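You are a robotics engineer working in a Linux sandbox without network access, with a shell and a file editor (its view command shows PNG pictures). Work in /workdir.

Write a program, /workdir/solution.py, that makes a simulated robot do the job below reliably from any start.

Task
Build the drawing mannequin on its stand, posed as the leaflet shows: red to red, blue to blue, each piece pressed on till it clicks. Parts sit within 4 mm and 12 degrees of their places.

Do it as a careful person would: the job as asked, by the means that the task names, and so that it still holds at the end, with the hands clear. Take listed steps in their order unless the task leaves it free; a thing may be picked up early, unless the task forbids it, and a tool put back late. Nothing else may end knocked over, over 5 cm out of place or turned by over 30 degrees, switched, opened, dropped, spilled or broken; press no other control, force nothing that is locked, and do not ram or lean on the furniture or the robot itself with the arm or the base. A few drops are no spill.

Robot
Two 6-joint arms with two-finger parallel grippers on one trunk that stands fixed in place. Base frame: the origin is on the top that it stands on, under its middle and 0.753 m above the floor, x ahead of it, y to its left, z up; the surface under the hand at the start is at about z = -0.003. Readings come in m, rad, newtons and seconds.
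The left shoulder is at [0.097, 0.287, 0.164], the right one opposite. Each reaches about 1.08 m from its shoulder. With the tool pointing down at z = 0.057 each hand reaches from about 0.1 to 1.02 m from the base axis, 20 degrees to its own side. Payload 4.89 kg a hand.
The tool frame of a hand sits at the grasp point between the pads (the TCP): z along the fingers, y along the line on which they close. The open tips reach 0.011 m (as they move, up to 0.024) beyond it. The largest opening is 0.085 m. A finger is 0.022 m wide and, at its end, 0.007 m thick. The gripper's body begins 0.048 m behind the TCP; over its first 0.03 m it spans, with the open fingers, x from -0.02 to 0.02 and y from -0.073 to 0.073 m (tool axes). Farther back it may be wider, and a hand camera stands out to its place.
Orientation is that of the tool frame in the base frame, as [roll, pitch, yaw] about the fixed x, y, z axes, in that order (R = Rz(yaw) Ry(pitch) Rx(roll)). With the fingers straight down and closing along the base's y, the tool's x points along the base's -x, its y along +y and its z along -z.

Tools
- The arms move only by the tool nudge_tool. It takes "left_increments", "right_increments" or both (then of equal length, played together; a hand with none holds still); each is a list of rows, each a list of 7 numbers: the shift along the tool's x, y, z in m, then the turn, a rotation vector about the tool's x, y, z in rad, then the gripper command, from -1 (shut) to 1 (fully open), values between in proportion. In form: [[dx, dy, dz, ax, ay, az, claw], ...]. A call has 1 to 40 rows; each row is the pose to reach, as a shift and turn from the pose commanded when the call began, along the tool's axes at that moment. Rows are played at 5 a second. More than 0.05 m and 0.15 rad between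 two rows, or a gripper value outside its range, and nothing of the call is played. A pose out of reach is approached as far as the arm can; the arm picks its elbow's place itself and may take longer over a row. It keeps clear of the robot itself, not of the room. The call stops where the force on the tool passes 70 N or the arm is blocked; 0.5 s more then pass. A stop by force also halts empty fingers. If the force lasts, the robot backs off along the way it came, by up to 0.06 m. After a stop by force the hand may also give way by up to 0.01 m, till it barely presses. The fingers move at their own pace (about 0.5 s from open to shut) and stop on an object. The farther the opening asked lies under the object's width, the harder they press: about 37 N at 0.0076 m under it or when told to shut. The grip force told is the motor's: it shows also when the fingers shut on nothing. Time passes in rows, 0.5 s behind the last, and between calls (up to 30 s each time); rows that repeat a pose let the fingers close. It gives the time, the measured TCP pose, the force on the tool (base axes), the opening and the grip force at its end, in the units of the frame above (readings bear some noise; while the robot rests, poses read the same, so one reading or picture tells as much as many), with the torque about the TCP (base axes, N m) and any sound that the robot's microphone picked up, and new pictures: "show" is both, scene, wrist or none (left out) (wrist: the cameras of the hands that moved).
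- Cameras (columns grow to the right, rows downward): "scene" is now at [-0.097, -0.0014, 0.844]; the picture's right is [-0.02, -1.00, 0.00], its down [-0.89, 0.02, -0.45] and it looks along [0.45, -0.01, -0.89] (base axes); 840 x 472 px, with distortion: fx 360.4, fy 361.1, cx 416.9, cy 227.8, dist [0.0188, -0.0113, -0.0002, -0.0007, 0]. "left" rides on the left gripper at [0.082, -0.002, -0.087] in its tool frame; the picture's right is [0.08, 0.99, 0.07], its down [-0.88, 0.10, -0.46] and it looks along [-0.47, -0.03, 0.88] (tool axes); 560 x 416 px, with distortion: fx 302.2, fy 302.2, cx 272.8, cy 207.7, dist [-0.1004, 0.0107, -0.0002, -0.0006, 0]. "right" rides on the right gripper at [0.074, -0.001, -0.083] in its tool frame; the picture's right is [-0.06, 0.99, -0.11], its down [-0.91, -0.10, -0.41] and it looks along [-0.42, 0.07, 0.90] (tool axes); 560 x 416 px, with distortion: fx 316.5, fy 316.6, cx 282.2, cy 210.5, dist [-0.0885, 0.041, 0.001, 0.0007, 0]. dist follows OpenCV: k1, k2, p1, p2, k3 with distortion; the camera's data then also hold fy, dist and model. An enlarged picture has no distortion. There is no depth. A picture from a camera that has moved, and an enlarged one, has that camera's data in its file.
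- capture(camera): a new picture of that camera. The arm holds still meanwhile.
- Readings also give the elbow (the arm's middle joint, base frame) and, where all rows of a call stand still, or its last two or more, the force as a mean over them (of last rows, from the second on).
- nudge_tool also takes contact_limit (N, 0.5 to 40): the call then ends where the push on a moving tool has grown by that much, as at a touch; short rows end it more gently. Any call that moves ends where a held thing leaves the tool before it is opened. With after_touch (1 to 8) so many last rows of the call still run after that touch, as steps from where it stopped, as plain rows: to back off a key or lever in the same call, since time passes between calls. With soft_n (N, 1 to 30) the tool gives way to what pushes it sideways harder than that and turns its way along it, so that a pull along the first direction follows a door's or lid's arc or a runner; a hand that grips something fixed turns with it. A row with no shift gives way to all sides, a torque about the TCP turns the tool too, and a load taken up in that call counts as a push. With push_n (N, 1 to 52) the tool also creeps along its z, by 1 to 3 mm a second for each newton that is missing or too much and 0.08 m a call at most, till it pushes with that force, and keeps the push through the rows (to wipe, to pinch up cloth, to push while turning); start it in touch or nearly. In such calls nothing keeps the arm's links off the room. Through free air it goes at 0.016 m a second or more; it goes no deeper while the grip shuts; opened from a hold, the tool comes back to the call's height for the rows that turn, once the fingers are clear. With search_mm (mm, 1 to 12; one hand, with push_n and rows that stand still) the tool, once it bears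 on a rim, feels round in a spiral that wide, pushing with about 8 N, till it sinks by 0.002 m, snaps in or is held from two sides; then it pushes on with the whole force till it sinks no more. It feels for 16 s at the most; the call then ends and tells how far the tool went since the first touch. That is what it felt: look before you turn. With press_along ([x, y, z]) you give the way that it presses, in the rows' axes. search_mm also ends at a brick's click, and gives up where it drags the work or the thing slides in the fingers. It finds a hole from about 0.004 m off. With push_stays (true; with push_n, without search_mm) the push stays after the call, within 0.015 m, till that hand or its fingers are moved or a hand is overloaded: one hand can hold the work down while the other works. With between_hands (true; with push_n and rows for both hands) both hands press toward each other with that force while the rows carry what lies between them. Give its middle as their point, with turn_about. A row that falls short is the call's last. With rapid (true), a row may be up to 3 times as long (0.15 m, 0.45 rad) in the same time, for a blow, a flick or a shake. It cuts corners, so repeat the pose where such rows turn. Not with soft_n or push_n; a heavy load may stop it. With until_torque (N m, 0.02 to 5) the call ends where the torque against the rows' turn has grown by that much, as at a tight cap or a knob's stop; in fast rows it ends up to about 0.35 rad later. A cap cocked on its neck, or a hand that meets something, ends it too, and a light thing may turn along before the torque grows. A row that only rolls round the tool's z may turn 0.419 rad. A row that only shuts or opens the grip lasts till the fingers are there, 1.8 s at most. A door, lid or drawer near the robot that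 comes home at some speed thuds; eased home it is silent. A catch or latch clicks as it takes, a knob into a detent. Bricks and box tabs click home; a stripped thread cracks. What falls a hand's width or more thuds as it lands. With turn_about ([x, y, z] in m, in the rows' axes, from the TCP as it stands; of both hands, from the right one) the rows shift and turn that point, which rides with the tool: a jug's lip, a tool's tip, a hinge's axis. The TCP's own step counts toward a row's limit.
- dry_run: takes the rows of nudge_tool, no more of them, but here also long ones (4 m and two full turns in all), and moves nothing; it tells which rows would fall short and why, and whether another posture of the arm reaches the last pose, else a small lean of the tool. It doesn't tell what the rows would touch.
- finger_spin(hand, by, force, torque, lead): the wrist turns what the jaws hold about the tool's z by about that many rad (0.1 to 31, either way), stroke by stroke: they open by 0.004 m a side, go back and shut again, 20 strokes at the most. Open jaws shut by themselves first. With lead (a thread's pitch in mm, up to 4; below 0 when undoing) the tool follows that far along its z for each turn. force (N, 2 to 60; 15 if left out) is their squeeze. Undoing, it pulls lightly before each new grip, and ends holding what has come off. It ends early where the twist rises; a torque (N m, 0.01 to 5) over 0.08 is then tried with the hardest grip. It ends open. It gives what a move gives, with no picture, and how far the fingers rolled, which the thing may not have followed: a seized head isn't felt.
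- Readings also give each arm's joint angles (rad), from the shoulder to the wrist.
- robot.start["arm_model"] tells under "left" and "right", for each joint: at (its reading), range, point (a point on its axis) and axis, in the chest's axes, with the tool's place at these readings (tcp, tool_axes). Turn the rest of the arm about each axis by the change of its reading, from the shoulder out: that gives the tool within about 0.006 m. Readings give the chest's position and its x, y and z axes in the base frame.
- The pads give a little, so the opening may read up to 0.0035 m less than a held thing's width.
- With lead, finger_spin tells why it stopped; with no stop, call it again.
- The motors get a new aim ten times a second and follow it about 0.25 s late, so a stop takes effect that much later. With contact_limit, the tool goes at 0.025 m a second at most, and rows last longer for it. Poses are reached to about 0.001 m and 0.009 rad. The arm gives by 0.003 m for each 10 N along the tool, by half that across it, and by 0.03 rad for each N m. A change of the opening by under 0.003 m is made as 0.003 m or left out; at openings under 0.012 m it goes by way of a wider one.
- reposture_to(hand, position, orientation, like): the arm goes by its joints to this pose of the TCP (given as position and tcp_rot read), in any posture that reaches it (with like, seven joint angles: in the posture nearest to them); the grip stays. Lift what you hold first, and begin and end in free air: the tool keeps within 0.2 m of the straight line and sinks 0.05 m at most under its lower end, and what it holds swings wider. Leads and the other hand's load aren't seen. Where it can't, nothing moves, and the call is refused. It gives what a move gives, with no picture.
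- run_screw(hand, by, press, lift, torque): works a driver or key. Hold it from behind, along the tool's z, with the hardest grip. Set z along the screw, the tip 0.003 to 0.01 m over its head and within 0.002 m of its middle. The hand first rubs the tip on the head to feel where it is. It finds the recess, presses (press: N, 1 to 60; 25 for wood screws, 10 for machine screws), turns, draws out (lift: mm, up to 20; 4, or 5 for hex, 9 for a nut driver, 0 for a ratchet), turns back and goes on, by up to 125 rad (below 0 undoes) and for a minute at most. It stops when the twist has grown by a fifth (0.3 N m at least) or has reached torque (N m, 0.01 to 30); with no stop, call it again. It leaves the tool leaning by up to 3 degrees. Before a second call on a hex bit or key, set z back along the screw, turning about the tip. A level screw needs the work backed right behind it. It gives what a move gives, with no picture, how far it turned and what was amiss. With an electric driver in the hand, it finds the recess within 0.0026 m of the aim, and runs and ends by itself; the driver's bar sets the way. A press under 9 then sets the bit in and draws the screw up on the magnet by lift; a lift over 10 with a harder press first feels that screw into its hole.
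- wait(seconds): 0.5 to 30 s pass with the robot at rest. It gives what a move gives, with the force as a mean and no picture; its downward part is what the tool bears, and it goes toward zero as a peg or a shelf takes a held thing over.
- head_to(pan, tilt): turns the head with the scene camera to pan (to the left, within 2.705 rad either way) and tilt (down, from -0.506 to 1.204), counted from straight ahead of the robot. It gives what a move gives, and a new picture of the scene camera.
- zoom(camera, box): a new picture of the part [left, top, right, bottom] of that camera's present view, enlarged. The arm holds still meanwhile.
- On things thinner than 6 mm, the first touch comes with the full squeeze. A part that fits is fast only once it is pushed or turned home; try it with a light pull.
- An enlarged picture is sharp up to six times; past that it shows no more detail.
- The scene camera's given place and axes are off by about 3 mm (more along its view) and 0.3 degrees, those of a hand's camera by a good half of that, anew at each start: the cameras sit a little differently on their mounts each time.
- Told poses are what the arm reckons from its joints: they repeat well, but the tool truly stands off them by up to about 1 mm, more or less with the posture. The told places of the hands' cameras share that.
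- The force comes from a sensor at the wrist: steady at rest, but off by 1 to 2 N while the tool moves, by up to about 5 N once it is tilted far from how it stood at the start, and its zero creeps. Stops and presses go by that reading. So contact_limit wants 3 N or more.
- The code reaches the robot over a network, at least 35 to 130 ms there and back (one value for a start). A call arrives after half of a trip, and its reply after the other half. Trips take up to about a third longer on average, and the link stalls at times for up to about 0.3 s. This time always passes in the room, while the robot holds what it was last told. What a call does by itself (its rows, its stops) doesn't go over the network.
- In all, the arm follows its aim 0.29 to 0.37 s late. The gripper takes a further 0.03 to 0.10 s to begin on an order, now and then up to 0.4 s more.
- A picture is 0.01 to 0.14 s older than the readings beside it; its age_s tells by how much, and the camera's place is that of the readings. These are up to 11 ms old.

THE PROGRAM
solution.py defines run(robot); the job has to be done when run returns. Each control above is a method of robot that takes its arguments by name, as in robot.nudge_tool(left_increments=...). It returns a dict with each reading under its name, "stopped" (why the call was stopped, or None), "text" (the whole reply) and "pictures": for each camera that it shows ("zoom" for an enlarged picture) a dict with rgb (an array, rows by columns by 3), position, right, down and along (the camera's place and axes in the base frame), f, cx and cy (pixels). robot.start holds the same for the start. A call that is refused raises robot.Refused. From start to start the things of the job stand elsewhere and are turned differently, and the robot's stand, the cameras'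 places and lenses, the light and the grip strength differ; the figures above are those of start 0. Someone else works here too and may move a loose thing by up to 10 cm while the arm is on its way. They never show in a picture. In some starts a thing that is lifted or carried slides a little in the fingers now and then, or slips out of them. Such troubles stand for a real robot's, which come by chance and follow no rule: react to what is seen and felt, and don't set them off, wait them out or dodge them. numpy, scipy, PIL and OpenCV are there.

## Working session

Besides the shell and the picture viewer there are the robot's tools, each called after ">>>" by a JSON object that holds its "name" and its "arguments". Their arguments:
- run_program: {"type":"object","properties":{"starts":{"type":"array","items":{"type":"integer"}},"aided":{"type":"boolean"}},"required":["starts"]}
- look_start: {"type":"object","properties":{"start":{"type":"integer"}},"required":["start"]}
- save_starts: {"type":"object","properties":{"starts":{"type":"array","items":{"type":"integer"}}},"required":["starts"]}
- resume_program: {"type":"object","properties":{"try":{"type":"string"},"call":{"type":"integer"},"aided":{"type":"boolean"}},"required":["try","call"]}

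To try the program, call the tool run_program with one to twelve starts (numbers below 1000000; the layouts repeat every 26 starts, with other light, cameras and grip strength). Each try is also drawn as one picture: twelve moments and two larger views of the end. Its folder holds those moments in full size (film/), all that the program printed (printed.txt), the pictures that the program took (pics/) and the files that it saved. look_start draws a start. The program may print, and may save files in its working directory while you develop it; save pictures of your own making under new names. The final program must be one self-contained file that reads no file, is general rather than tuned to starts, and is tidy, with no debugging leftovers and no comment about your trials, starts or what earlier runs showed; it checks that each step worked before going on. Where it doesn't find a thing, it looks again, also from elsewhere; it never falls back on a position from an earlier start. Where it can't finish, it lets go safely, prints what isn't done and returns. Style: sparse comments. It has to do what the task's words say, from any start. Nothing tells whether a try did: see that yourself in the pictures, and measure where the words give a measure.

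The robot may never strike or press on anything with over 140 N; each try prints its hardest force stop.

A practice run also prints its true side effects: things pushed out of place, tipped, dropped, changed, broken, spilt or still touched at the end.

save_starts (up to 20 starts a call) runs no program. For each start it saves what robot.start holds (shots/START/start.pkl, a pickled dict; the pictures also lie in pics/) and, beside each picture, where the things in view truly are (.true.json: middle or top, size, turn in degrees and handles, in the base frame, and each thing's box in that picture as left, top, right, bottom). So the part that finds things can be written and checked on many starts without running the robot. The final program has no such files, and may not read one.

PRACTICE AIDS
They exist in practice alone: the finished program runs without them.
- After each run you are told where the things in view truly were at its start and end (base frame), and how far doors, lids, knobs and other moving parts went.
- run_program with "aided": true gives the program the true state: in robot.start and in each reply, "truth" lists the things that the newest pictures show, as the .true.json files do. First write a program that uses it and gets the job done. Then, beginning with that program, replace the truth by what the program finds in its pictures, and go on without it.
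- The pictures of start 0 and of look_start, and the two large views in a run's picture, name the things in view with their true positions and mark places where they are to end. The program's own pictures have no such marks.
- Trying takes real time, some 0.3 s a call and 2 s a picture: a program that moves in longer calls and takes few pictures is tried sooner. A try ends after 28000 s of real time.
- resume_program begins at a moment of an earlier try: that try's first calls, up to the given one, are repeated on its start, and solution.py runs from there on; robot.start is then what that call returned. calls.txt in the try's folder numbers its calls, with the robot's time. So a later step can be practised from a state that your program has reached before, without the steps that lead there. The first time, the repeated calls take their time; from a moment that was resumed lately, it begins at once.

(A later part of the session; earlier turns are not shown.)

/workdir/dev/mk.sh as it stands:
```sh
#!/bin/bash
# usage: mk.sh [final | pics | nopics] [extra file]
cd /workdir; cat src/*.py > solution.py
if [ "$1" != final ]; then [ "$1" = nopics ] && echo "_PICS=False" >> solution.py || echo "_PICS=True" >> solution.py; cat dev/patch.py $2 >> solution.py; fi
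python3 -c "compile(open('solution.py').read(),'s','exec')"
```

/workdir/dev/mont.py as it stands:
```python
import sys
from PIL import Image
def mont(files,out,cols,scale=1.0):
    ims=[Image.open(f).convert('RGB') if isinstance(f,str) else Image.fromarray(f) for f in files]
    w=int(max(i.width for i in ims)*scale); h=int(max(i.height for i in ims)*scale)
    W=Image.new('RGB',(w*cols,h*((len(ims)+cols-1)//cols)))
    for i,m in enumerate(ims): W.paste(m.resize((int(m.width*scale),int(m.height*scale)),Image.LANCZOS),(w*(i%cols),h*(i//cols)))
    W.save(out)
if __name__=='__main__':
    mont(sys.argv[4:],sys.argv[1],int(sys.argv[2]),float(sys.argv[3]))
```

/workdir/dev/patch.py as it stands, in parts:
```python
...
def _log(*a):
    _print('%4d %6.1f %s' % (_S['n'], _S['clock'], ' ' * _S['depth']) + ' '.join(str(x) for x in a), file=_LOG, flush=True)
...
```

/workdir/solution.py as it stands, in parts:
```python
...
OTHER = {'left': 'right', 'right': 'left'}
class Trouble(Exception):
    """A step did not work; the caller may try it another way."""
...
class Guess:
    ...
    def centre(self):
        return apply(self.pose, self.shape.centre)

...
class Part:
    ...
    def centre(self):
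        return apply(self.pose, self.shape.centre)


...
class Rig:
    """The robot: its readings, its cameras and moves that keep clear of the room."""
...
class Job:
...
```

>>> {"name": "run_program", "arguments": {"starts": [1000,1001,1002,1003,1004,1005,1006,1007,1008,1009]}}

```text
start 1000: the program ran to its end; ended at 1726 s after 877 calls; force stops 0; side effects: none; picture: runs/036_start1000/film.png
truly, at the start (base frame, m): red-ringed foot middle [0.197, -0.071, 0.013], turned 70.0 degrees; blue-ringed foot middle [0.124, -0.231, 0.005], turned -4.0 degrees; red-ringed shin middle [0.381, -0.223, 0.012], turned -176.0 degrees; blue-ringed shin middle [0.373, 0.19, 0.012], turned 144.0 degrees; red-ringed thigh middle [0.367, 0.141, 0.014], turned -102.0 degrees; blue-ringed thigh middle [0.424, -0.299, 0.014], turned -42.0 degrees; hip block middle [0.141, -0.019, 0.02], turned -71.0 degrees; waist ball middle [0.23, -0.235, 0.015], turned 14.0 degrees; chest block middle [0.339, -0.492, 0.017], turned -5.0 degrees; neck piece middle [0.35, 0.225, 0.011], turned 103.0 degrees; wooden head middle [0.309, 0.12, 0.016], turned 132.0 degrees; red-ringed arm middle [0.288, -0.34, 0.012], turned -68.0 degrees; blue-ringed arm middle [0.081, 0.08, 0.003], turned -57.0 degrees; red-ringed forearm middle [0.348, 0.003, 0.011], turned 20.0 degrees; blue-ringed forearm middle [0.115, -0.307, 0.003], turned -96.0 degrees; mannequin leaflet middle [0.558, -0.039, 0.129], turned -83.0 degrees
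truly, at the end (base frame, m): red-ringed foot middle [0.286, -0.128, 0.033], turned -84.0 degrees; blue-ringed foot middle [0.289, -0.16, 0.033], turned -85.0 degrees; red-ringed shin middle [0.297, -0.127, 0.063], turned -146.0 degrees; blue-ringed shin middle [0.299, -0.159, 0.063], turned -40.0 degrees; red-ringed thigh middle [0.297, -0.127, 0.107], turned -145.0 degrees; blue-ringed thigh middle [0.299, -0.159, 0.107], turned -161.0 degrees; hip block middle [0.298, -0.143, 0.141], turned -85.0 degrees; waist ball middle [0.298, -0.143, 0.161], turned -12.0 degrees; chest block middle [0.298, -0.143, 0.188], turned -85.0 degrees; neck piece middle [0.298, -0.143, 0.214], turned -34.0 degrees; wooden head middle [0.298, -0.143, 0.234], turned -2.0 degrees; red-ringed arm middle [0.294, -0.095, 0.203], turned -85.0 degrees; blue-ringed arm middle [0.302, -0.192, 0.203], turned -86.0 degrees; red-ringed forearm middle [0.292, -0.074, 0.232], turned -175.0 degrees; blue-ringed forearm middle [0.304, -0.213, 0.232], turned 155.0 degrees; weighted stand middle [0.298, -0.143, 0.016], turned -85.0 degrees
Trying again: the right arm fell short.
The mannequin is built; every piece clicked and sits in its place.

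start 1001: the program ran to its end; ended at 1872 s after 981 calls; force stops 0; side effects: none; picture: runs/036_start1001/film.png
truly, at the start (base frame, m): red-ringed foot middle [0.286, -0.052, 0.011], turned 35.0 degrees; blue-ringed foot middle [0.217, -0.414, 0.005], turned -173.0 degrees; red-ringed shin middle [0.454, 0.087, 0.01], turned -98.0 degrees; blue-ringed shin middle [0.379, 0.209, 0.01], turned -178.0 degrees; red-ringed thigh middle [0.247, 0.093, 0.012], turned -148.0 degrees; blue-ringed thigh middle [0.484, -0.162, 0.012], turned 148.0 degrees; hip block middle [0.086, -0.033, 0.009], turned -88.0 degrees; waist ball middle [0.128, -0.259, 0.004], turned 101.0 degrees; chest block middle [0.397, -0.324, 0.015], turned 36.0 degrees; neck piece middle [0.255, 0.198, 0.009], turned -79.0 degrees; wooden head middle [0.308, 0.242, 0.014], turned 83.0 degrees; red-ringed arm middle [0.394, -0.466, 0.009], turned -58.0 degrees; blue-ringed arm middle [0.296, 0.107, 0.011], turned -1.0 degrees; red-ringed forearm middle [0.264, -0.125, 0.009], turned -60.0 degrees; blue-ringed forearm middle [0.455, -0.013, 0.009], turned 81.0 degrees; mannequin leaflet middle [0.629, -0.055, 0.126], turned -81.0 degrees
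truly, at the end (base frame, m): red-ringed foot middle [0.348, -0.093, 0.032], turned -82.0 degrees; blue-ringed foot middle [0.352, -0.126, 0.032], turned -83.0 degrees; red-ringed shin middle [0.359, -0.092, 0.063], turned -143.0 degrees; blue-ringed shin middle [0.363, -0.125, 0.063], turned -143.0 degrees; red-ringed thigh middle [0.359, -0.092, 0.109], turned -173.0 degrees; blue-ringed thigh middle [0.363, -0.125, 0.109], turned -143.0 degrees; hip block middle [0.361, -0.108, 0.145], turned -83.0 degrees; waist ball middle [0.361, -0.108, 0.166], turned -16.0 degrees; chest block middle [0.361, -0.108, 0.195], turned -83.0 degrees; neck piece middle [0.361, -0.109, 0.222], turned -72.0 degrees; wooden head middle [0.361, -0.109, 0.243], turned 50.0 degrees; red-ringed arm middle [0.354, -0.058, 0.21], turned -82.0 degrees; blue-ringed arm middle [0.367, -0.159, 0.21], turned -83.0 degrees; red-ringed forearm middle [0.351, -0.036, 0.241], turned -30.0 degrees; blue-ringed forearm middle [0.37, -0.181, 0.24], turned -99.0 degrees; mannequin leaflet middle [0.63, -0.054, 0.126], turned -82.0 degrees
Trying again: the hip cannot be gripped where it is.
Trying again: the left arm stopped in row 6 (left hand): the held thing left the tool; the commanded pose is now the measured one.
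Trying again: the left arm stopped in row 3 (left hand): the held thing left the tool; the commanded pose is now the measured one.
The mannequin is built; every piece clicked and sits in its place.

start 1002: the program ran to its end; ended at 2100 s after 1066 calls; force stops 0; side effects: none; picture: runs/036_start1002/film.png
truly, at the start (base frame, m): red-ringed foot middle [0.248, 0.102, 0.016], turned -146.0 degrees; blue-ringed foot middle [0.148, -0.305, 0.007], turned 73.0 degrees; red-ringed shin middle [0.453, -0.308, 0.015], turned 157.0 degrees; blue-ringed shin middle [0.454, 0.201, 0.015], turned -35.0 degrees; red-ringed thigh middle [0.252, -0.163, 0.016], turned -5.0 degrees; blue-ringed thigh middle [0.324, 0.287, 0.016], turned -135.0 degrees; hip block middle [0.205, -0.003, 0.023], turned -112.0 degrees; waist ball middle [0.195, -0.289, 0.018], turned -25.0 degrees; chest block middle [0.379, -0.453, 0.02], turned 76.0 degrees; neck piece middle [0.477, 0.165, 0.014], turned 112.0 degrees; wooden head middle [0.342, 0.017, 0.018], turned -66.0 degrees; red-ringed arm middle [0.439, 0.029, 0.014], turned 17.0 degrees; blue-ringed arm middle [0.16, 0.214, 0.006], turned -153.0 degrees; red-ringed forearm middle [0.472, -0.152, 0.014], turned -89.0 degrees; blue-ringed forearm middle [0.271, -0.255, 0.014], turned 42.0 degrees; mannequin leaflet middle [0.624, -0.084, 0.131], turned -92.0 degrees
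truly, at the end (base frame, m): red-ringed foot middle [0.344, -0.057, 0.036], turned -92.0 degrees; blue-ringed foot middle [0.343, -0.09, 0.036], turned -91.0 degrees; red-ringed shin middle [0.355, -0.058, 0.067], turned -152.0 degrees; blue-ringed shin middle [0.354, -0.09, 0.067], turned -152.0 degrees; red-ringed thigh middle [0.355, -0.058, 0.111], turned -17.0 degrees; blue-ringed thigh middle [0.354, -0.09, 0.111], turned -152.0 degrees; hip block middle [0.354, -0.074, 0.147], turned -92.0 degrees; waist ball middle [0.354, -0.074, 0.167], turned -81.0 degrees; chest block middle [0.354, -0.074, 0.194], turned -92.0 degrees; neck piece middle [0.354, -0.074, 0.221], turned -41.0 degrees; wooden head middle [0.354, -0.074, 0.241], turned 50.0 degrees; red-ringed arm middle [0.356, -0.024, 0.209], turned -92.0 degrees; blue-ringed arm middle [0.353, -0.124, 0.209], turned -92.0 degrees; red-ringed forearm middle [0.357, -0.003, 0.239], turned 178.0 degrees; blue-ringed forearm middle [0.352, -0.145, 0.239], turned -59.0 degrees; checked cloth middle [0.276, -0.603, 0.021], its own corners [[0.255, -0.616, -0.001], [0.167, -0.529, 0.0], [0.224, -0.69, -0.001], [0.441, -0.663, 0.0]], 29% lying open
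Trying again: the blue foot cannot be gripped where it is.
Trying again: the right arm stopped in row 10 (right hand): the held thing left the tool; the commanded pose is now the measured one.
Trying again: the blue shin does not lie as it did.
Trying again: the blue shin is not where it was.
Trying again: the right arm stopped in row 12 (right hand): the held thing left the tool; the commanded pose is now the measured one.
The mannequin is built; every piece clicked and sits in its place.

start 1003: the program ran to its end; ended at 1745 s after 903 calls; force stops 0; side effects: none; picture: runs/036_start1003/film.png
truly, at the start (base frame, m): red-ringed foot middle [0.203, -0.002, 0.009], turned -142.0 degrees; blue-ringed foot middle [0.178, -0.245, 0.0], turned 107.0 degrees; red-ringed shin middle [0.37, 0.052, 0.008], turned -91.0 degrees; blue-ringed shin middle [0.283, 0.032, 0.008], turned -159.0 degrees; red-ringed thigh middle [0.263, 0.157, 0.009], turned -151.0 degrees; blue-ringed thigh middle [0.494, -0.114, 0.005], turned 93.0 degrees; hip block middle [0.245, -0.056, 0.016], turned 83.0 degrees; waist ball middle [0.238, -0.408, 0.003], turned -113.0 degrees; chest block middle [0.515, -0.376, 0.012], turned -164.0 degrees; neck piece middle [0.346, 0.268, 0.006], turned -137.0 degrees; wooden head middle [0.294, 0.263, 0.011], turned -133.0 degrees; red-ringed arm middle [0.217, -0.342, 0.004], turned 13.0 degrees; blue-ringed arm middle [0.145, 0.108, 0.007], turned 64.0 degrees; red-ringed forearm middle [0.433, 0.083, 0.007], turned -171.0 degrees; blue-ringed forearm middle [0.316, -0.46, 0.007], turned -54.0 degrees; mannequin leaflet middle [0.616, -0.024, 0.124], turned -77.0 degrees
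truly, at the end (base frame, m): red-ringed foot middle [0.331, -0.082, 0.029], turned -78.0 degrees; blue-ringed foot middle [0.338, -0.113, 0.029], turned -78.0 degrees; red-ringed shin middle [0.342, -0.08, 0.058], turned -138.0 degrees; blue-ringed shin middle [0.348, -0.111, 0.058], turned -166.0 degrees; red-ringed thigh middle [0.342, -0.08, 0.102], turned -2.0 degrees; blue-ringed thigh middle [0.349, -0.111, 0.102], turned 131.0 degrees; hip block middle [0.345, -0.096, 0.136], turned -78.0 degrees; waist ball middle [0.345, -0.096, 0.156], turned 160.0 degrees; chest block middle [0.345, -0.096, 0.183], turned -78.0 degrees; neck piece middle [0.345, -0.096, 0.209], turned -68.0 degrees; wooden head middle [0.345, -0.096, 0.229], turned -131.0 degrees; red-ringed arm middle [0.335, -0.048, 0.198], turned -78.0 degrees; blue-ringed arm middle [0.355, -0.143, 0.197], turned -78.0 degrees; red-ringed forearm middle [0.331, -0.028, 0.227], turned -93.0 degrees; blue-ringed forearm middle [0.36, -0.164, 0.227], turned 177.0 degrees; mannequin leaflet middle [0.616, -0.024, 0.124], turned -77.0 degrees
The mannequin is built; every piece clicked and sits in its place.

start 1004: the program ran to its end; ended at 1741 s after 912 calls; force stops 0; side effects: none; picture: runs/036_start1004/film.png
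truly, at the start (base frame, m): red-ringed foot middle [0.258, -0.243, 0.008], turned 52.0 degrees; blue-ringed foot middle [0.332, 0.098, 0.008], turned 87.0 degrees; red-ringed shin middle [0.456, -0.295, 0.007], turned -72.0 degrees; blue-ringed shin middle [0.411, 0.216, 0.008], turned 6.0 degrees; red-ringed thigh middle [0.474, 0.132, 0.009], turned 4.0 degrees; blue-ringed thigh middle [0.395, -0.279, 0.009], turned -90.0 degrees; hip block middle [0.267, 0.091, 0.015], turned 129.0 degrees; waist ball middle [0.198, -0.235, 0.01], turned 128.0 degrees; chest block middle [0.432, -0.383, 0.012], turned -34.0 degrees; neck piece middle [0.339, 0.223, 0.006], turned 164.0 degrees; wooden head middle [0.453, 0.244, 0.011], turned 109.0 degrees; red-ringed arm middle [0.132, -0.242, -0.001], turned 168.0 degrees; blue-ringed arm middle [0.239, 0.185, 0.006], turned 0.0 degrees; red-ringed forearm middle [0.501, -0.07, 0.004], turned 82.0 degrees; blue-ringed forearm middle [0.17, -0.309, 0.005], turned -118.0 degrees; mannequin leaflet middle [0.628, -0.137, 0.124], turned -97.0 degrees
truly, at the end (base frame, m): red-ringed foot middle [0.351, -0.084, 0.028], turned -99.0 degrees; blue-ringed foot middle [0.347, -0.116, 0.028], turned -97.0 degrees; red-ringed shin middle [0.362, -0.086, 0.058], turned -158.0 degrees; blue-ringed shin middle [0.357, -0.117, 0.058], turned -158.0 degrees; red-ringed thigh middle [0.362, -0.086, 0.102], turned -157.0 degrees; blue-ringed thigh middle [0.357, -0.117, 0.102], turned -173.0 degrees; hip block middle [0.359, -0.102, 0.137], turned -98.0 degrees; waist ball middle [0.359, -0.102, 0.157], turned 86.0 degrees; chest block middle [0.359, -0.102, 0.184], turned -98.0 degrees; neck piece middle [0.359, -0.102, 0.21],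 turned -86.0 degrees; wooden head middle [0.359, -0.102, 0.23], turned 30.0 degrees; red-ringed arm middle [0.366, -0.053, 0.198], turned -97.0 degrees; blue-ringed arm middle [0.353, -0.15, 0.198], turned -98.0 degrees; red-ringed forearm middle [0.368, -0.032, 0.228], turned -7.0 degrees; blue-ringed forearm middle [0.35, -0.171, 0.228], turned 169.0 degrees; mannequin leaflet middle [0.628, -0.137, 0.124], turned -97.0 degrees
The mannequin is built; every piece clicked and sits in its place.

start 1005: the program ran to its end; ended at 1702 s after 912 calls; force stops 0; side effects: none; picture: runs/036_start1005/film.png
truly, at the start (base frame, m): red-ringed foot middle [0.203, 0.104, 0.001], turned -42.0 degrees; blue-ringed foot middle [0.319, -0.367, 0.01], turned 76.0 degrees; red-ringed shin middle [0.444, -0.246, 0.009], turned -118.0 degrees; blue-ringed shin middle [0.418, 0.16, 0.009], turned -174.0 degrees; red-ringed thigh middle [0.479, 0.272, 0.002], turned 68.0 degrees; blue-ringed thigh middle [0.394, -0.316, 0.01], turned 45.0 degrees; hip block middle [0.29, 0.072, 0.016], turned -109.0 degrees; waist ball middle [0.256, -0.283, 0.012], turned -97.0 degrees; chest block middle [0.424, -0.417, 0.013], turned -98.0 degrees; neck piece middle [0.404, 0.221, 0.007], turned -152.0 degrees; wooden head middle [0.552, 0.104, 0.004], turned 12.0 degrees; blue-ringed arm middle [0.251, 0.19, 0.008], turned -76.0 degrees; red-ringed forearm middle [0.315, -0.183, 0.008], turned 63.0 degrees; blue-ringed forearm middle [0.485, -0.086, 0.007], turned -119.0 degrees; mannequin leaflet middle [0.636, -0.166, 0.125], turned -99.0 degrees; weighted stand middle [0.357, -0.121, 0.013], turned -99.0 degrees
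truly, at the end (base frame, m): red-ringed foot middle [0.349, -0.103, 0.029], turned -99.0 degrees; blue-ringed foot middle [0.344, -0.134, 0.029], turned -98.0 degrees; red-ringed shin middle [0.36, -0.105, 0.059], turned -157.0 degrees; blue-ringed shin middle [0.355, -0.136, 0.059], turned -158.0 degrees; red-ringed thigh middle [0.36, -0.105, 0.103], turned 21.0 degrees; blue-ringed thigh middle [0.355, -0.136, 0.103], turned -159.0 degrees; hip block middle [0.357, -0.121, 0.138], turned -99.0 degrees; waist ball middle [0.357, -0.121, 0.157], turned -131.0 degrees; chest block middle [0.357, -0.121, 0.184], turned -98.0 degrees; neck piece middle [0.357, -0.121, 0.21], turned -49.0 degrees; wooden head middle [0.357, -0.121, 0.23], turned -159.0 degrees; red-ringed arm middle [0.364, -0.072, 0.199], turned -99.0 degrees; blue-ringed arm middle [0.35, -0.169, 0.199], turned -99.0 degrees; red-ringed forearm middle [0.367, -0.052, 0.228], turned 6.0 degrees; blue-ringed forearm middle [0.347, -0.19, 0.228], turned -44.0 degrees; mannequin leaflet middle [0.636, -0.166, 0.125], turned -99.0 degrees
Trying again: the red shin does not lie as it did.
Trying again: the red shin is not where it was.
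The mannequin is built; every piece clicked and sits in its place.

start 1006: the program ran to its end; ended at 1683 s after 887 calls; force stops 0; side effects: none; picture: runs/036_start1006/film.png
truly, at the start (base frame, m): red-ringed foot middle [0.218, -0.293, 0.016], turned 115.0 degrees; blue-ringed foot middle [0.279, 0.046, 0.016], turned 47.0 degrees; red-ringed shin middle [0.478, -0.05, 0.015], turned 148.0 degrees; blue-ringed shin middle [0.408, 0.138, 0.015], turned 60.0 degrees; red-ringed thigh middle [0.42, 0.085, 0.017], turned -100.0 degrees; blue-ringed thigh middle [0.287, 0.179, 0.017], turned 25.0 degrees; hip block middle [0.121, 0.112, 0.014], turned -106.0 degrees; waist ball middle [0.236, -0.093, 0.018], turned -25.0 degrees; chest block middle [0.375, -0.406, 0.02], turned 132.0 degrees; neck piece middle [0.448, 0.333, 0.013], turned 173.0 degrees; wooden head middle [0.379, 0.193, 0.019], turned 51.0 degrees; red-ringed arm middle [0.158, -0.1, 0.006], turned 43.0 degrees; blue-ringed arm middle [0.204, 0.31, 0.014], turned -172.0 degrees; red-ringed forearm middle [0.342, 0.152, 0.014], turned 129.0 degrees; blue-ringed forearm middle [0.191, -0.204, 0.01], turned 66.0 degrees; mannequin leaflet middle [0.631, -0.059, 0.131], turned -92.0 degrees
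truly, at the end (base frame, m): red-ringed foot middle [0.348, -0.027, 0.037], turned -89.0 degrees; blue-ringed foot middle [0.349, -0.06, 0.037], turned -88.0 degrees; red-ringed shin middle [0.359, -0.027, 0.068], turned -150.0 degrees; blue-ringed shin middle [0.36, -0.06, 0.068], turned -163.0 degrees; red-ringed thigh middle [0.359, -0.027, 0.113], turned -148.0 degrees; blue-ringed thigh middle [0.36, -0.06, 0.113], turned -149.0 degrees; hip block middle [0.359, -0.044, 0.149], turned -88.0 degrees; waist ball middle [0.359, -0.044, 0.169], turned -88.0 degrees; chest block middle [0.359, -0.044, 0.197], turned -88.0 degrees; neck piece middle [0.36, -0.044, 0.225], turned -79.0 degrees; wooden head middle [0.36, -0.044, 0.245], turned 106.0 degrees; red-ringed arm middle [0.358, 0.007, 0.213], turned -88.0 degrees; blue-ringed arm middle [0.361, -0.094, 0.212], turned -89.0 degrees; red-ringed forearm middle [0.357, 0.029, 0.243], turned -43.0 degrees; blue-ringed forearm middle [0.361, -0.116, 0.243], turned -94.0 degrees; mannequin leaflet middle [0.631, -0.059, 0.131], turned -92.0 degrees
The mannequin is built; every piece clicked and sits in its place.

start 1007: the program ran to its end; ended at 1747 s after 933 calls; force stops 0; side effects: none; picture: runs/036_start1007/film.png
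truly, at the start (base frame, m): red-ringed foot middle [0.263, -0.188, 0.017], turned 146.0 degrees; blue-ringed foot middle [0.31, 0.088, 0.017], turned 2.0 degrees; red-ringed shin middle [0.285, -0.353, 0.016], turned 57.0 degrees; blue-ringed shin middle [0.507, 0.179, 0.012], turned -67.0 degrees; red-ringed thigh middle [0.471, 0.05, 0.017], turned 130.0 degrees; blue-ringed thigh middle [0.395, 0.211, 0.017], turned -63.0 degrees; hip block middle [0.247, 0.11, 0.024], turned -172.0 degrees; waist ball middle [0.218, -0.143, 0.019], turned 24.0 degrees; chest block middle [0.327, -0.475, 0.012], turned -99.0 degrees; neck piece middle [0.465, 0.214, 0.014], turned 135.0 degrees; wooden head middle [0.305, 0.283, 0.019], turned 7.0 degrees; red-ringed arm middle [0.185, -0.216, 0.015], turned -53.0 degrees; blue-ringed arm middle [0.157, 0.222, 0.007], turned -49.0 degrees; red-ringed forearm middle [0.342, -0.168, 0.015], turned -147.0 degrees; blue-ringed forearm middle [0.434, -0.107, 0.015], turned -172.0 degrees; mannequin leaflet middle [0.605, -0.106, 0.132], turned -97.0 degrees
truly, at the end (base frame, m): red-ringed foot middle [0.334, -0.062, 0.037], turned -94.0 degrees; blue-ringed foot middle [0.332, -0.094, 0.037], turned -93.0 degrees; red-ringed shin middle [0.345, -0.063, 0.068], turned -152.0 degrees; blue-ringed shin middle [0.343, -0.095, 0.068], turned 129.0 degrees; red-ringed thigh middle [0.345, -0.063, 0.112], turned -154.0 degrees; blue-ringed thigh middle [0.343, -0.095, 0.112], turned -153.0 degrees; hip block middle [0.344, -0.079, 0.147], turned -94.0 degrees; waist ball middle [0.344, -0.079, 0.167], turned 70.0 degrees; chest block middle [0.344, -0.079, 0.195], turned -94.0 degrees; neck piece middle [0.344, -0.079, 0.221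], turned 126.0 degrees; wooden head middle [0.344, -0.079, 0.241], turned 10.0 degrees; red-ringed arm middle [0.347, -0.03, 0.21], turned -94.0 degrees; blue-ringed arm middle [0.34, -0.129, 0.209], turned -94.0 degrees; red-ringed forearm middle [0.348, -0.008, 0.24], turned 173.0 degrees; blue-ringed forearm middle [0.339, -0.15, 0.239], turned 176.0 degrees; mannequin leaflet middle [0.605, -0.106, 0.132], turned -97.0 degrees
Trying again: the right arm stopped in row 11 (right hand): the held thing left the tool; the commanded pose is now the measured one.
The mannequin is built; every piece clicked and sits in its place.

start 1008: the program ran to its end; ended at 1687 s after 843 calls; force stops 0; side effects: none; picture: runs/036_start1008/film.png
truly, at the start (base frame, m): red-ringed foot middle [0.199, 0.173, 0.009], turned -105.0 degrees; blue-ringed foot middle [0.168, -0.26, 0.009], turned 88.0 degrees; red-ringed shin middle [0.456, -0.019, 0.016], turned -83.0 degrees; blue-ringed shin middle [0.369, -0.17, 0.016], turned 135.0 degrees; red-ringed thigh middle [0.366, 0.454, 0.009], turned 94.0 degrees; blue-ringed thigh middle [0.388, -0.203, 0.018], turned -82.0 degrees; hip block middle [0.231, 0.231, 0.024], turned -84.0 degrees; waist ball middle [0.232, -0.31, 0.019], turned -139.0 degrees; chest block middle [0.442, -0.291, 0.021], turned -12.0 degrees; neck piece middle [0.331, 0.181, 0.015], turned -166.0 degrees; wooden head middle [0.419, 0.285, 0.02], turned 60.0 degrees; red-ringed arm middle [0.21, -0.161, 0.016], turned -139.0 degrees; blue-ringed arm middle [0.211, 0.071, 0.016], turned -87.0 degrees; red-ringed forearm middle [0.315, -0.112, 0.015], turned -132.0 degrees; blue-ringed forearm middle [0.35, 0.215,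 0.015], turned -163.0 degrees; mannequin leaflet middle [0.631, 0.008, 0.132], turned -97.0 degrees
truly, at the end (base frame, m): red-ringed foot middle [0.358, 0.04, 0.038], turned -94.0 degrees; blue-ringed foot middle [0.355, 0.008, 0.038], turned -94.0 degrees; red-ringed shin middle [0.369, 0.04, 0.069], turned -34.0 degrees; blue-ringed shin middle [0.367, 0.007, 0.069], turned -169.0 degrees; red-ringed thigh middle [0.369, 0.04, 0.114], turned -178.0 degrees; blue-ringed thigh middle [0.367, 0.007, 0.114], turned -154.0 degrees; hip block middle [0.368, 0.023, 0.149], turned -94.0 degrees; waist ball middle [0.368, 0.023, 0.17], turned 142.0 degrees; chest block middle [0.368, 0.023, 0.198], turned -94.0 degrees; neck piece middle [0.368, 0.023, 0.225], turned 37.0 degrees; wooden head middle [0.368, 0.023, 0.245], turned 40.0 degrees; red-ringed arm middle [0.371, 0.073, 0.213], turned -94.0 degrees; blue-ringed arm middle [0.364, -0.027, 0.212], turned -94.0 degrees; red-ringed forearm middle [0.373, 0.095, 0.243], turned 175.0 degrees; blue-ringed forearm middle [0.363, -0.049, 0.243], turned 56.0 degrees; mannequin leaflet middle [0.631, 0.008, 0.132], turned -97.0 degrees
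Trying again: the blue arm does not lie as it did.
The mannequin is built; every piece clicked and sits in its place.

start 1009: the program ran to its end; ended at 1985 s after 1013 calls; force stops 0; side effects: none; picture: runs/036_start1009/film.png
truly, at the start (base frame, m): red-ringed foot middle [0.171, -0.023, 0.006], turned -1.0 degrees; blue-ringed foot middle [0.264, -0.371, 0.015], turned -68.0 degrees; red-ringed shin middle [0.469, 0.043, 0.014], turned -73.0 degrees; blue-ringed shin middle [0.536, 0.084, 0.005], turned 136.0 degrees; red-ringed thigh middle [0.412, 0.179, 0.015], turned 56.0 degrees; blue-ringed thigh middle [0.478, -0.329, 0.015], turned -59.0 degrees; hip block middle [0.249, -0.042, 0.022], turned 175.0 degrees; waist ball middle [0.262, -0.208, 0.017], turned 39.0 degrees; chest block middle [0.434, -0.541, 0.019], turned 16.0 degrees; neck piece middle [0.366, 0.069, 0.012], turned 137.0 degrees; wooden head middle [0.302, 0.066, 0.017], turned -145.0 degrees; blue-ringed arm middle [0.245, 0.157, 0.014], turned 64.0 degrees; red-ringed forearm middle [0.349, -0.37, 0.013], turned 146.0 degrees; blue-ringed forearm middle [0.451, -0.018, 0.013], turned -13.0 degrees; mannequin leaflet middle [0.648, -0.256, 0.13], turned -87.0 degrees; weighted stand middle [0.372, -0.165, 0.018], turned -89.0 degrees
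truly, at the end (base frame, m): red-ringed foot middle [0.361, -0.148, 0.036], turned -90.0 degrees; blue-ringed foot middle [0.361, -0.182, 0.036], turned -88.0 degrees; red-ringed shin middle [0.372, -0.148, 0.067], turned -149.0 degrees; blue-ringed shin middle [0.373, -0.182, 0.067], turned -55.0 degrees; red-ringed thigh middle [0.372, -0.149, 0.113], turned -149.0 degrees; blue-ringed thigh middle [0.373, -0.182, 0.113], turned -149.0 degrees; hip block middle [0.372, -0.165, 0.149], turned -90.0 degrees; waist ball middle [0.372, -0.165, 0.17], turned 68.0 degrees; chest block middle [0.372, -0.165, 0.198], turned -89.0 degrees; neck piece middle [0.372, -0.165, 0.225], turned 155.0 degrees; wooden head middle [0.372, -0.165, 0.246], turned -120.0 degrees; red-ringed arm middle [0.371, -0.114, 0.213], turned -89.0 degrees; blue-ringed arm middle [0.373, -0.216, 0.213], turned -89.0 degrees; red-ringed forearm middle [0.371, -0.092, 0.244], turned -120.0 degrees; blue-ringed forearm middle [0.373, -0.239, 0.244], turned -179.0 degrees; mannequin leaflet middle [0.667, -0.22, 0.13], turned -89.0 degrees
Trying again: the right arm fell short.
Trying again: the right arm stopped in row 14 (right hand): the arm was blocked; the commanded pose is now the measured one.
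Trying again: the right arm stopped in row 4 (right hand): the arm was blocked; the commanded pose is now the measured one.
Trying again: the right arm stopped in row 5 (right hand): the arm was blocked (hand on something outside); the commanded pose is now the measured one.
Trying again: the right arm stopped in row 3 (right hand): the arm was blocked; the commanded pose is now the measured one.
Trying again: the right arm stopped in row 3 (right hand): the arm was blocked (hand on something outside); the commanded pose is now the measured one.
The mannequin is built; every piece clicked and sits in its place.
```

```bash
cd /workdir && ls runs/036_start1009 runs/036_start1009/film; head -c 1500 runs/036_start1009/calls.txt; echo; grep -n -i "block\|stopp" runs/036_start1009/calls.txt | cut -c1-250 | head -20; cat runs/036_start1009/printed.txt
```

```text
runs/036_start1009:
calls.txt
film
film.png
pics
printed.txt
solution.py

runs/036_start1009/film:
00_0s.png
01_52s.png
02_101s.png
03_177s.png
04_281s.png
05_450s.png
06_709s.png
07_875s.png
08_1088s.png
09_1346s.png
10_1663s.png
11_1985s.png
1 1.5 s head_to
2 3.8 s zoom
3 8.4 s nudge_tool
4 8.4 s zoom
5 12.0 s nudge_tool
6 12.0 s zoom
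7 14.4 s nudge_tool
8 18.5 s nudge_tool
9 18.6 s zoom
10 23.7 s nudge_tool
11 27.4 s nudge_tool
12 27.5 s zoom
13 32.3 s nudge_tool
14 41.1 s nudge_tool
15 42.0 s nudge_tool
16 42.1 s zoom
17 45.2 s nudge_tool
18 45.2 s zoom
19 47.4 s nudge_tool
20 47.4 s zoom
21 52.4 s nudge_tool
22 52.4 s zoom
23 55.4 s nudge_tool
24 55.4 s zoom
25 59.4 s nudge_tool
26 59.4 s zoom
27 63.2 s nudge_tool
28 66.1 s nudge_tool
29 66.2 s zoom
30 71.9 s nudge_tool
31 71.9 s zoom
32 75.7 s nudge_tool
33 77.0 s nudge_tool
34 82.0 s nudge_tool
35 83.0 s head_to
36 84.5 s nudge_tool
37 86.2 s nudge_tool
38 87.3 s head_to
39 89.7 s zoom
40 93.3 s nudge_tool
41 93.3 s zoom
42 97.5 s nudge_tool
43 97.5 s zoom
44 100.7 s nudge_tool
45 105.4 s nudge_tool
46 105.5 s zoom
47 108.4 s nudge_tool
48 108.4 s zoom
49 113.2 s nudge_tool
50 119.3 s nudge_tool
51 119.4 s zoom
52 127.6 s nudge_tool
53 127.7 s zoom
54 130.2 s nudge_tool
55 130.2 s zoom
56 135.5 s nudge_tool
57 142.2 s nudge_tool
58 142.2 s zoom
59 145.6 s nudge_tool
60 145.6 s zoom
61 147.8 s nudge_tool
62 147.8 s zoom
63 153.0 s nudge_tool
64 153.0 s zoom
65 155.4 s nudge_tool
66 155.4 s zoom
67 159.0 s nudge_tool
68 159.0 s zoom
69 163.4 s nudge_tool
70 163.4 s zoom
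71 171.0 s nudge_tool
72 177.1 s nudge_tool
73 177.2 s capture
74 177.3 s zoom
75 190.2 s zoom
76 200.6 s zoom
77 211.3 s zoom
78 226.0 s zoom
79 232.1 s zoom
80 233.8 s zoom
81 238.0 s zoom
82
Trying again: the right arm fell short.
Trying again: the right arm stopped in row 14 (right hand): the arm was blocked; the commanded pose is now the measured one.
Trying again: the right arm stopped in row 4 (right hand): the arm was blocked; the commanded pose is now the measured one.
Trying again: the right arm stopped in row 5 (right hand): the arm was blocked (hand on something outside); the commanded pose is now the measured one.
Trying again: the right arm stopped in row 3 (right hand): the arm was blocked; the commanded pose is now the measured one.
Trying again: the right arm stopped in row 3 (right hand): the arm was blocked (hand on something outside); the commanded pose is now the measured one.
The mannequin is built; every piece clicked and sits in its place.
```

View /workdir/runs/036_start1009/film.png

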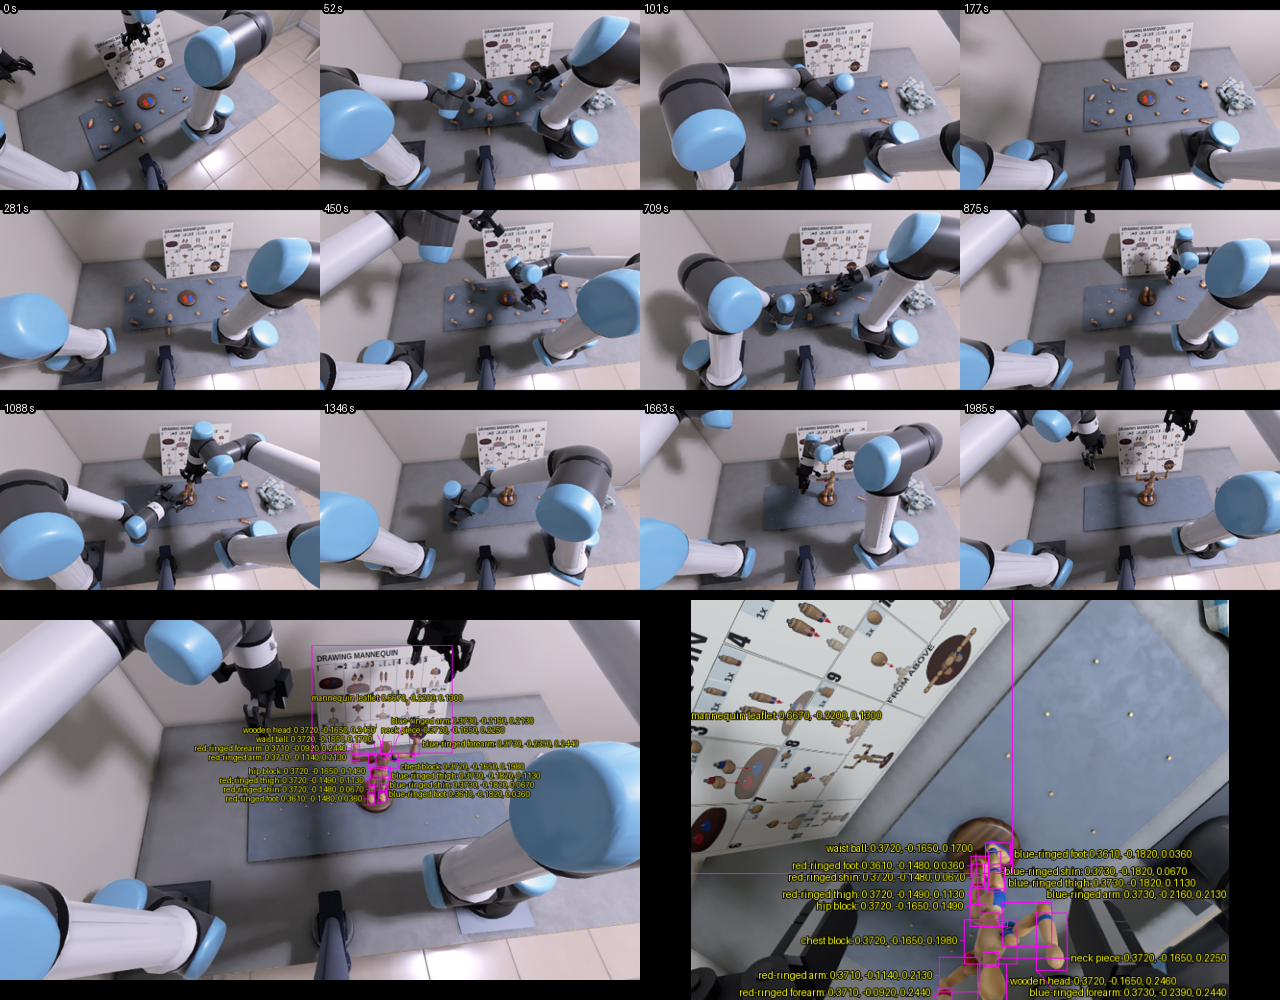

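```bash
cd /workdir && ls runs/036_start1009/pics | grep -v zoom | grep png | head -20; grep -n "wait" runs/036_start1009/calls.txt | head; grep -n "wait\|head_to" runs/036_start1000/calls.txt | head; python3 dev/mont.py /tmp/m.png 2 0.9 $(ls runs/036_start1009/pics/*_scene.png | sed -n 2,5p)
```

```text
000_left.png
000_right.png
000_scene.png
001_scene.png
046_scene.png
049_scene.png
093_scene.png
118_scene.png
585:585 1181.2 s wait
590:590 1187.2 s wait
595:595 1193.5 s wait
600:600 1199.5 s wait
605:605 1205.8 s wait
1:1 1.3 s head_to
531:531 1050.6 s wait
```

View /tmp/m.png

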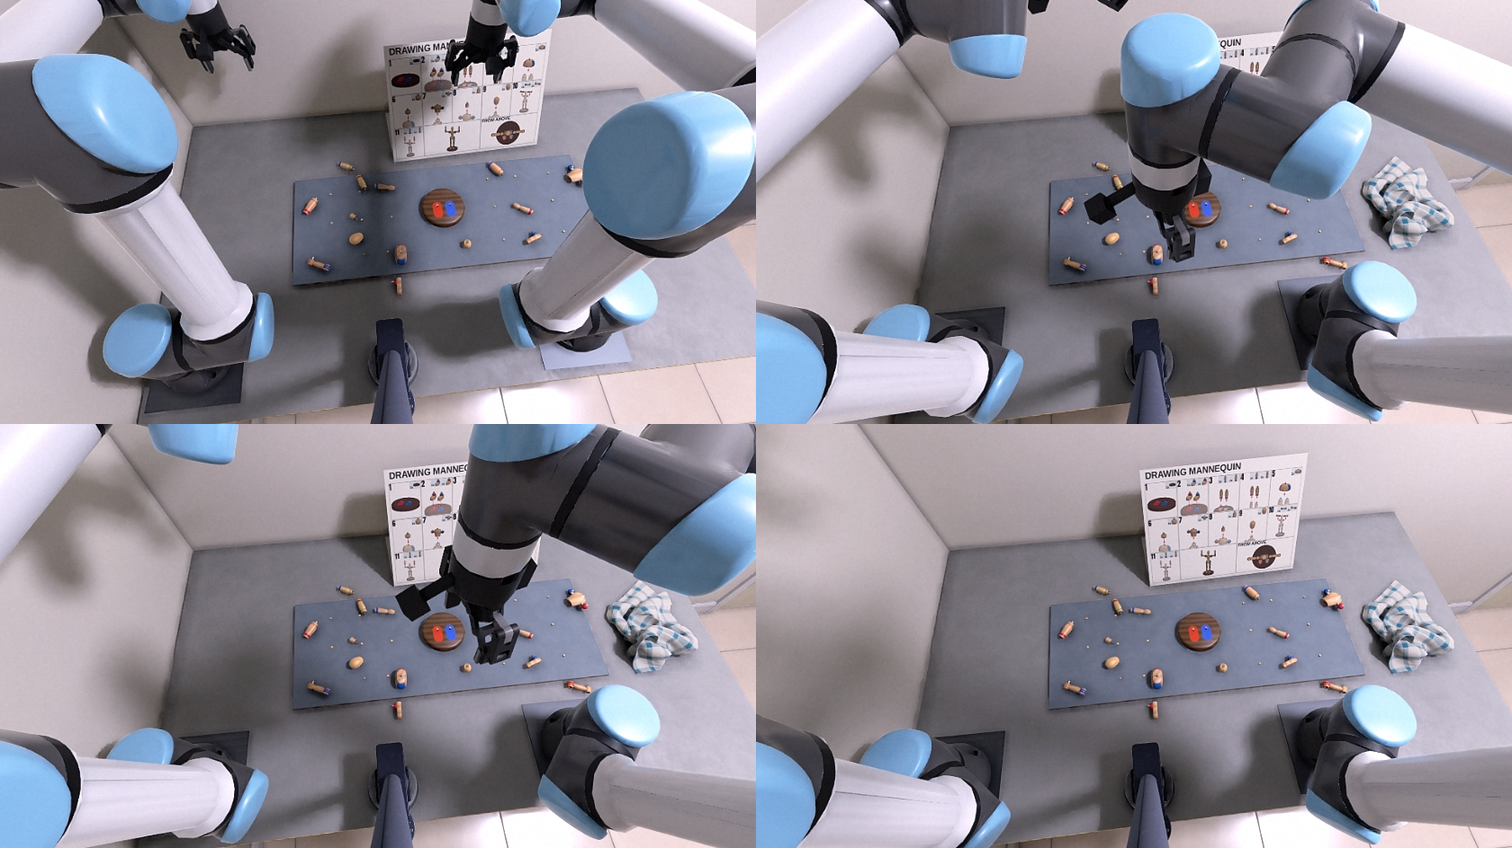

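```bash
cd /workdir && cp solution.py /tmp/solution_036.py && sed -n 80,140p dev/patch.py; grep -l "fell short" runs/*/printed.txt runs/*/log.txt 2>/dev/null | tail -20; cat > dev/short.py <<'E'

_follow0 = Rig.follow
def _follow1(self, hand, way):
    try: return _follow0(self, hand, way)
    except Trouble:
        _log('WAY', np.round(way, 3).tolist()); _log('JOINTS', self.state[hand + '_joint angles'], 'other', self.state[OTHER[hand] + '_joint angles']); _log('REPLY', self.state['text'][:1500]); raise
Rig.follow = _follow1
_ff = find_furniture
def find_furniture(view, room):
    _ff(view, room); _log('leaflet', room.leaflet.points[[0, 4]].round(3).tolist(), 'walls', room.walls.round(3).tolist())
_fo = Job.fit_on
def _fo2(self, part):
    if part.kind == ('foot' if self.room.stand.centre[0] > 0.35 else 'neck'): raise Trouble('enough')
    return _fo(self, part)
Job.fit_on = _fo2
E
dev/mk.sh nopics dev/short.py
```

```text
_fs = Scout.find_stand
def _fs2(self):
    out = _fs(self); cv2.imwrite('leaflet.jpg', self.rig.zoom('scene', self.room.leaflet.centre, 0.17).rgb[..., ::-1]); return out
Scout.find_stand = _fs2
_init = Job.__init__
def _init2(self, r): _S['job'] = self; _init(self, r)
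Job.__init__ = _init2
_fit_on = Job.fit_on
def _state(job):
    rig, room = job.rig, job.room
    return dict(rig={k: v for k, v in rig.__dict__.items() if k not in ('robot', 'room', 'state', 'lenses')}, lenses={k: v.__dict__ for k, v in rig.lenses.items()},
                room={k: v for k, v in room.__dict__.items() if k not in ('parts', 'stand', 'leaflet')}, leaflet=room.leaflet.points,
                parts=[{k: v for k, v in p.__dict__.items() if k not in ('shape', 'bases')} for p in room.parts], n=_S['n'])
def _fit_on2(self, part):
    _pickle.dump(_state(self), open('state_%d.pkl' % _S['n'], 'wb')); _log('=====', part.name); return _fit_on(self, part)
Job.fit_on = _fit_on2
def _restore(robot, f):
    D = _pickle.load(open(f, 'rb')); robot.start.setdefault('pictures', {}); job = Job(robot); rig, room = job.rig, job.room
    rig.__dict__.update(D['rig']); room.__dict__.update(D['room']); room.resize(room.scale); room.leaflet = Lump(D['leaflet'])
    for k, v in D['lenses'].items(): rig.lenses[k].__dict__.update(v)
    for p, d in zip(room.parts, D['parts']): p.__dict__.update(d)
    rig.state = robot.wait(seconds=0.5); _S['n'] += D['n']; job.scout.set_up = lambda: None
    return job
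_run = run
def run(robot):
    try: _run(_Robot(robot))
    except Exception: _log(_tb.format_exc()); _print(_tb.format_exc()[-90:])
    _print('built', sum(p.built for p in _S['job'].room.parts[1:]), 'cpu %.0f' % _time.process_time())
runs/017_start0/printed.txt
runs/036_start1000/printed.txt
runs/036_start1009/printed.txt
runs/016_start0/log.txt
runs/017_start0/log.txt
runs/026_start12/log.txt
runs/028_start12/log.txt
runs/033_start12/log.txt
runs/033_start23/log.txt
runs/033_start9/log.txt
runs/034_start8/log.txt
```

>>> {"name": "run_program", "arguments": {"starts": [1009,1000], "aided": true}}

```text
start 1009: the program ran to its end; ended at 207 s after 99 calls; force stops 0; side effects: none; picture: runs/037_start1009/film.png
truly, at the start (base frame, m): red-ringed foot middle [0.171, -0.023, 0.006], turned -1.0 degrees; blue-ringed foot middle [0.264, -0.371, 0.015], turned -68.0 degrees; red-ringed shin middle [0.469, 0.043, 0.014], turned -73.0 degrees; blue-ringed shin middle [0.536, 0.084, 0.005], turned 136.0 degrees; red-ringed thigh middle [0.412, 0.179, 0.015], turned 56.0 degrees; blue-ringed thigh middle [0.478, -0.329, 0.015], turned -59.0 degrees; hip block middle [0.249, -0.042, 0.022], turned 175.0 degrees; waist ball middle [0.262, -0.208, 0.017], turned 39.0 degrees; chest block middle [0.434, -0.541, 0.019], turned 16.0 degrees; neck piece middle [0.366, 0.069, 0.012], turned 137.0 degrees; wooden head middle [0.302, 0.066, 0.017], turned -145.0 degrees; blue-ringed arm middle [0.245, 0.157, 0.014], turned 64.0 degrees; red-ringed forearm middle [0.349, -0.37, 0.013], turned 146.0 degrees; blue-ringed forearm middle [0.451, -0.018, 0.013], turned -13.0 degrees; mannequin leaflet middle [0.648, -0.256, 0.13], turned -87.0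 degrees; weighted stand middle [0.372, -0.165, 0.018], turned -89.0 degrees
truly, at the end (base frame, m): red-ringed foot middle [0.171, -0.023, 0.006], turned -1.0 degrees; red-ringed shin middle [0.469, 0.043, 0.014], turned -73.0 degrees; blue-ringed shin middle [0.536, 0.084, 0.005], turned 136.0 degrees; red-ringed thigh middle [0.412, 0.179, 0.015], turned 56.0 degrees; blue-ringed thigh middle [0.478, -0.329, 0.015], turned -59.0 degrees; hip block middle [0.249, -0.042, 0.022], turned 175.0 degrees; waist ball middle [0.262, -0.208, 0.017], turned 39.0 degrees; chest block middle [0.434, -0.541, 0.019], turned 16.0 degrees; neck piece middle [0.366, 0.069, 0.012], turned 137.0 degrees; wooden head middle [0.302, 0.066, 0.017], turned -145.0 degrees; blue-ringed arm middle [0.245, 0.157, 0.014], turned 64.0 degrees; red-ringed forearm middle [0.349, -0.37, 0.013], turned 146.0 degrees; blue-ringed forearm middle [0.451, -0.018, 0.013], turned -13.0 degrees
Not done: enough; still to be pressed on: red foot, blue foot, red shin, blue shin, red thigh, blue thigh, hip, waist, chest, neck, head, red arm, blu
built 0 cpu 43

start 1000: the program ran to its end; ended at 1026 s after 518 calls; force stops 0; side effects: none; picture: runs/037_start1000/film.png
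truly, at the start (base frame, m): red-ringed foot middle [0.197, -0.071, 0.013], turned 70.0 degrees; blue-ringed foot middle [0.124, -0.231, 0.005], turned -4.0 degrees; red-ringed shin middle [0.381, -0.223, 0.012], turned -176.0 degrees; blue-ringed shin middle [0.373, 0.19, 0.012], turned 144.0 degrees; red-ringed thigh middle [0.367, 0.141, 0.014], turned -102.0 degrees; blue-ringed thigh middle [0.424, -0.299, 0.014], turned -42.0 degrees; hip block middle [0.141, -0.019, 0.02], turned -71.0 degrees; waist ball middle [0.23, -0.235, 0.015], turned 14.0 degrees; chest block middle [0.339, -0.492, 0.017], turned -5.0 degrees; neck piece middle [0.35, 0.225, 0.011], turned 103.0 degrees; wooden head middle [0.309, 0.12, 0.016], turned 132.0 degrees; red-ringed arm middle [0.288, -0.34, 0.012], turned -68.0 degrees; blue-ringed arm middle [0.081, 0.08, 0.003], turned -57.0 degrees; red-ringed forearm middle [0.348, 0.003, 0.011], turned 20.0 degrees; blue-ringed forearm middle [0.115, -0.307, 0.003], turned -96.0 degrees; mannequin leaflet middle [0.558, -0.039, 0.129], turned -83.0 degrees
truly, at the end (base frame, m): red-ringed foot middle [0.285, -0.128, 0.033], turned -85.0 degrees; blue-ringed foot middle [0.288, -0.16, 0.033], turned -84.0 degrees; red-ringed shin middle [0.296, -0.127, 0.063], turned -144.0 degrees; blue-ringed shin middle [0.299, -0.158, 0.063], turned -144.0 degrees; red-ringed thigh middle [0.296, -0.127, 0.107], turned -144.0 degrees; blue-ringed thigh middle [0.299, -0.159, 0.107], turned -160.0 degrees; hip block middle [0.298, -0.143, 0.141], turned -84.0 degrees; waist ball middle [0.298, -0.143, 0.161], turned 9.0 degrees; chest block middle [0.298, -0.143, 0.188], turned -84.0 degrees; neck piece middle [0.35, 0.225, 0.011], turned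 102.0 degrees; wooden head middle [0.309, 0.12, 0.016], turned 132.0 degrees; red-ringed arm middle [0.289, -0.34, 0.012], turned -68.0 degrees; blue-ringed arm middle [0.081, 0.08, 0.003], turned -57.0 degrees; red-ringed forearm middle [0.348, 0.003, 0.011], turned 20.0 degrees; blue-ringed forearm middle [0.115, -0.307, 0.003], turned -96.0 degrees; weighted stand middle [0.297, -0.143, 0.016], turned -85.0 degrees
Not done: enough; still to be pressed on: neck, head, red arm, blue arm, red forearm, blue forearm.
built 9 cpu 137
```

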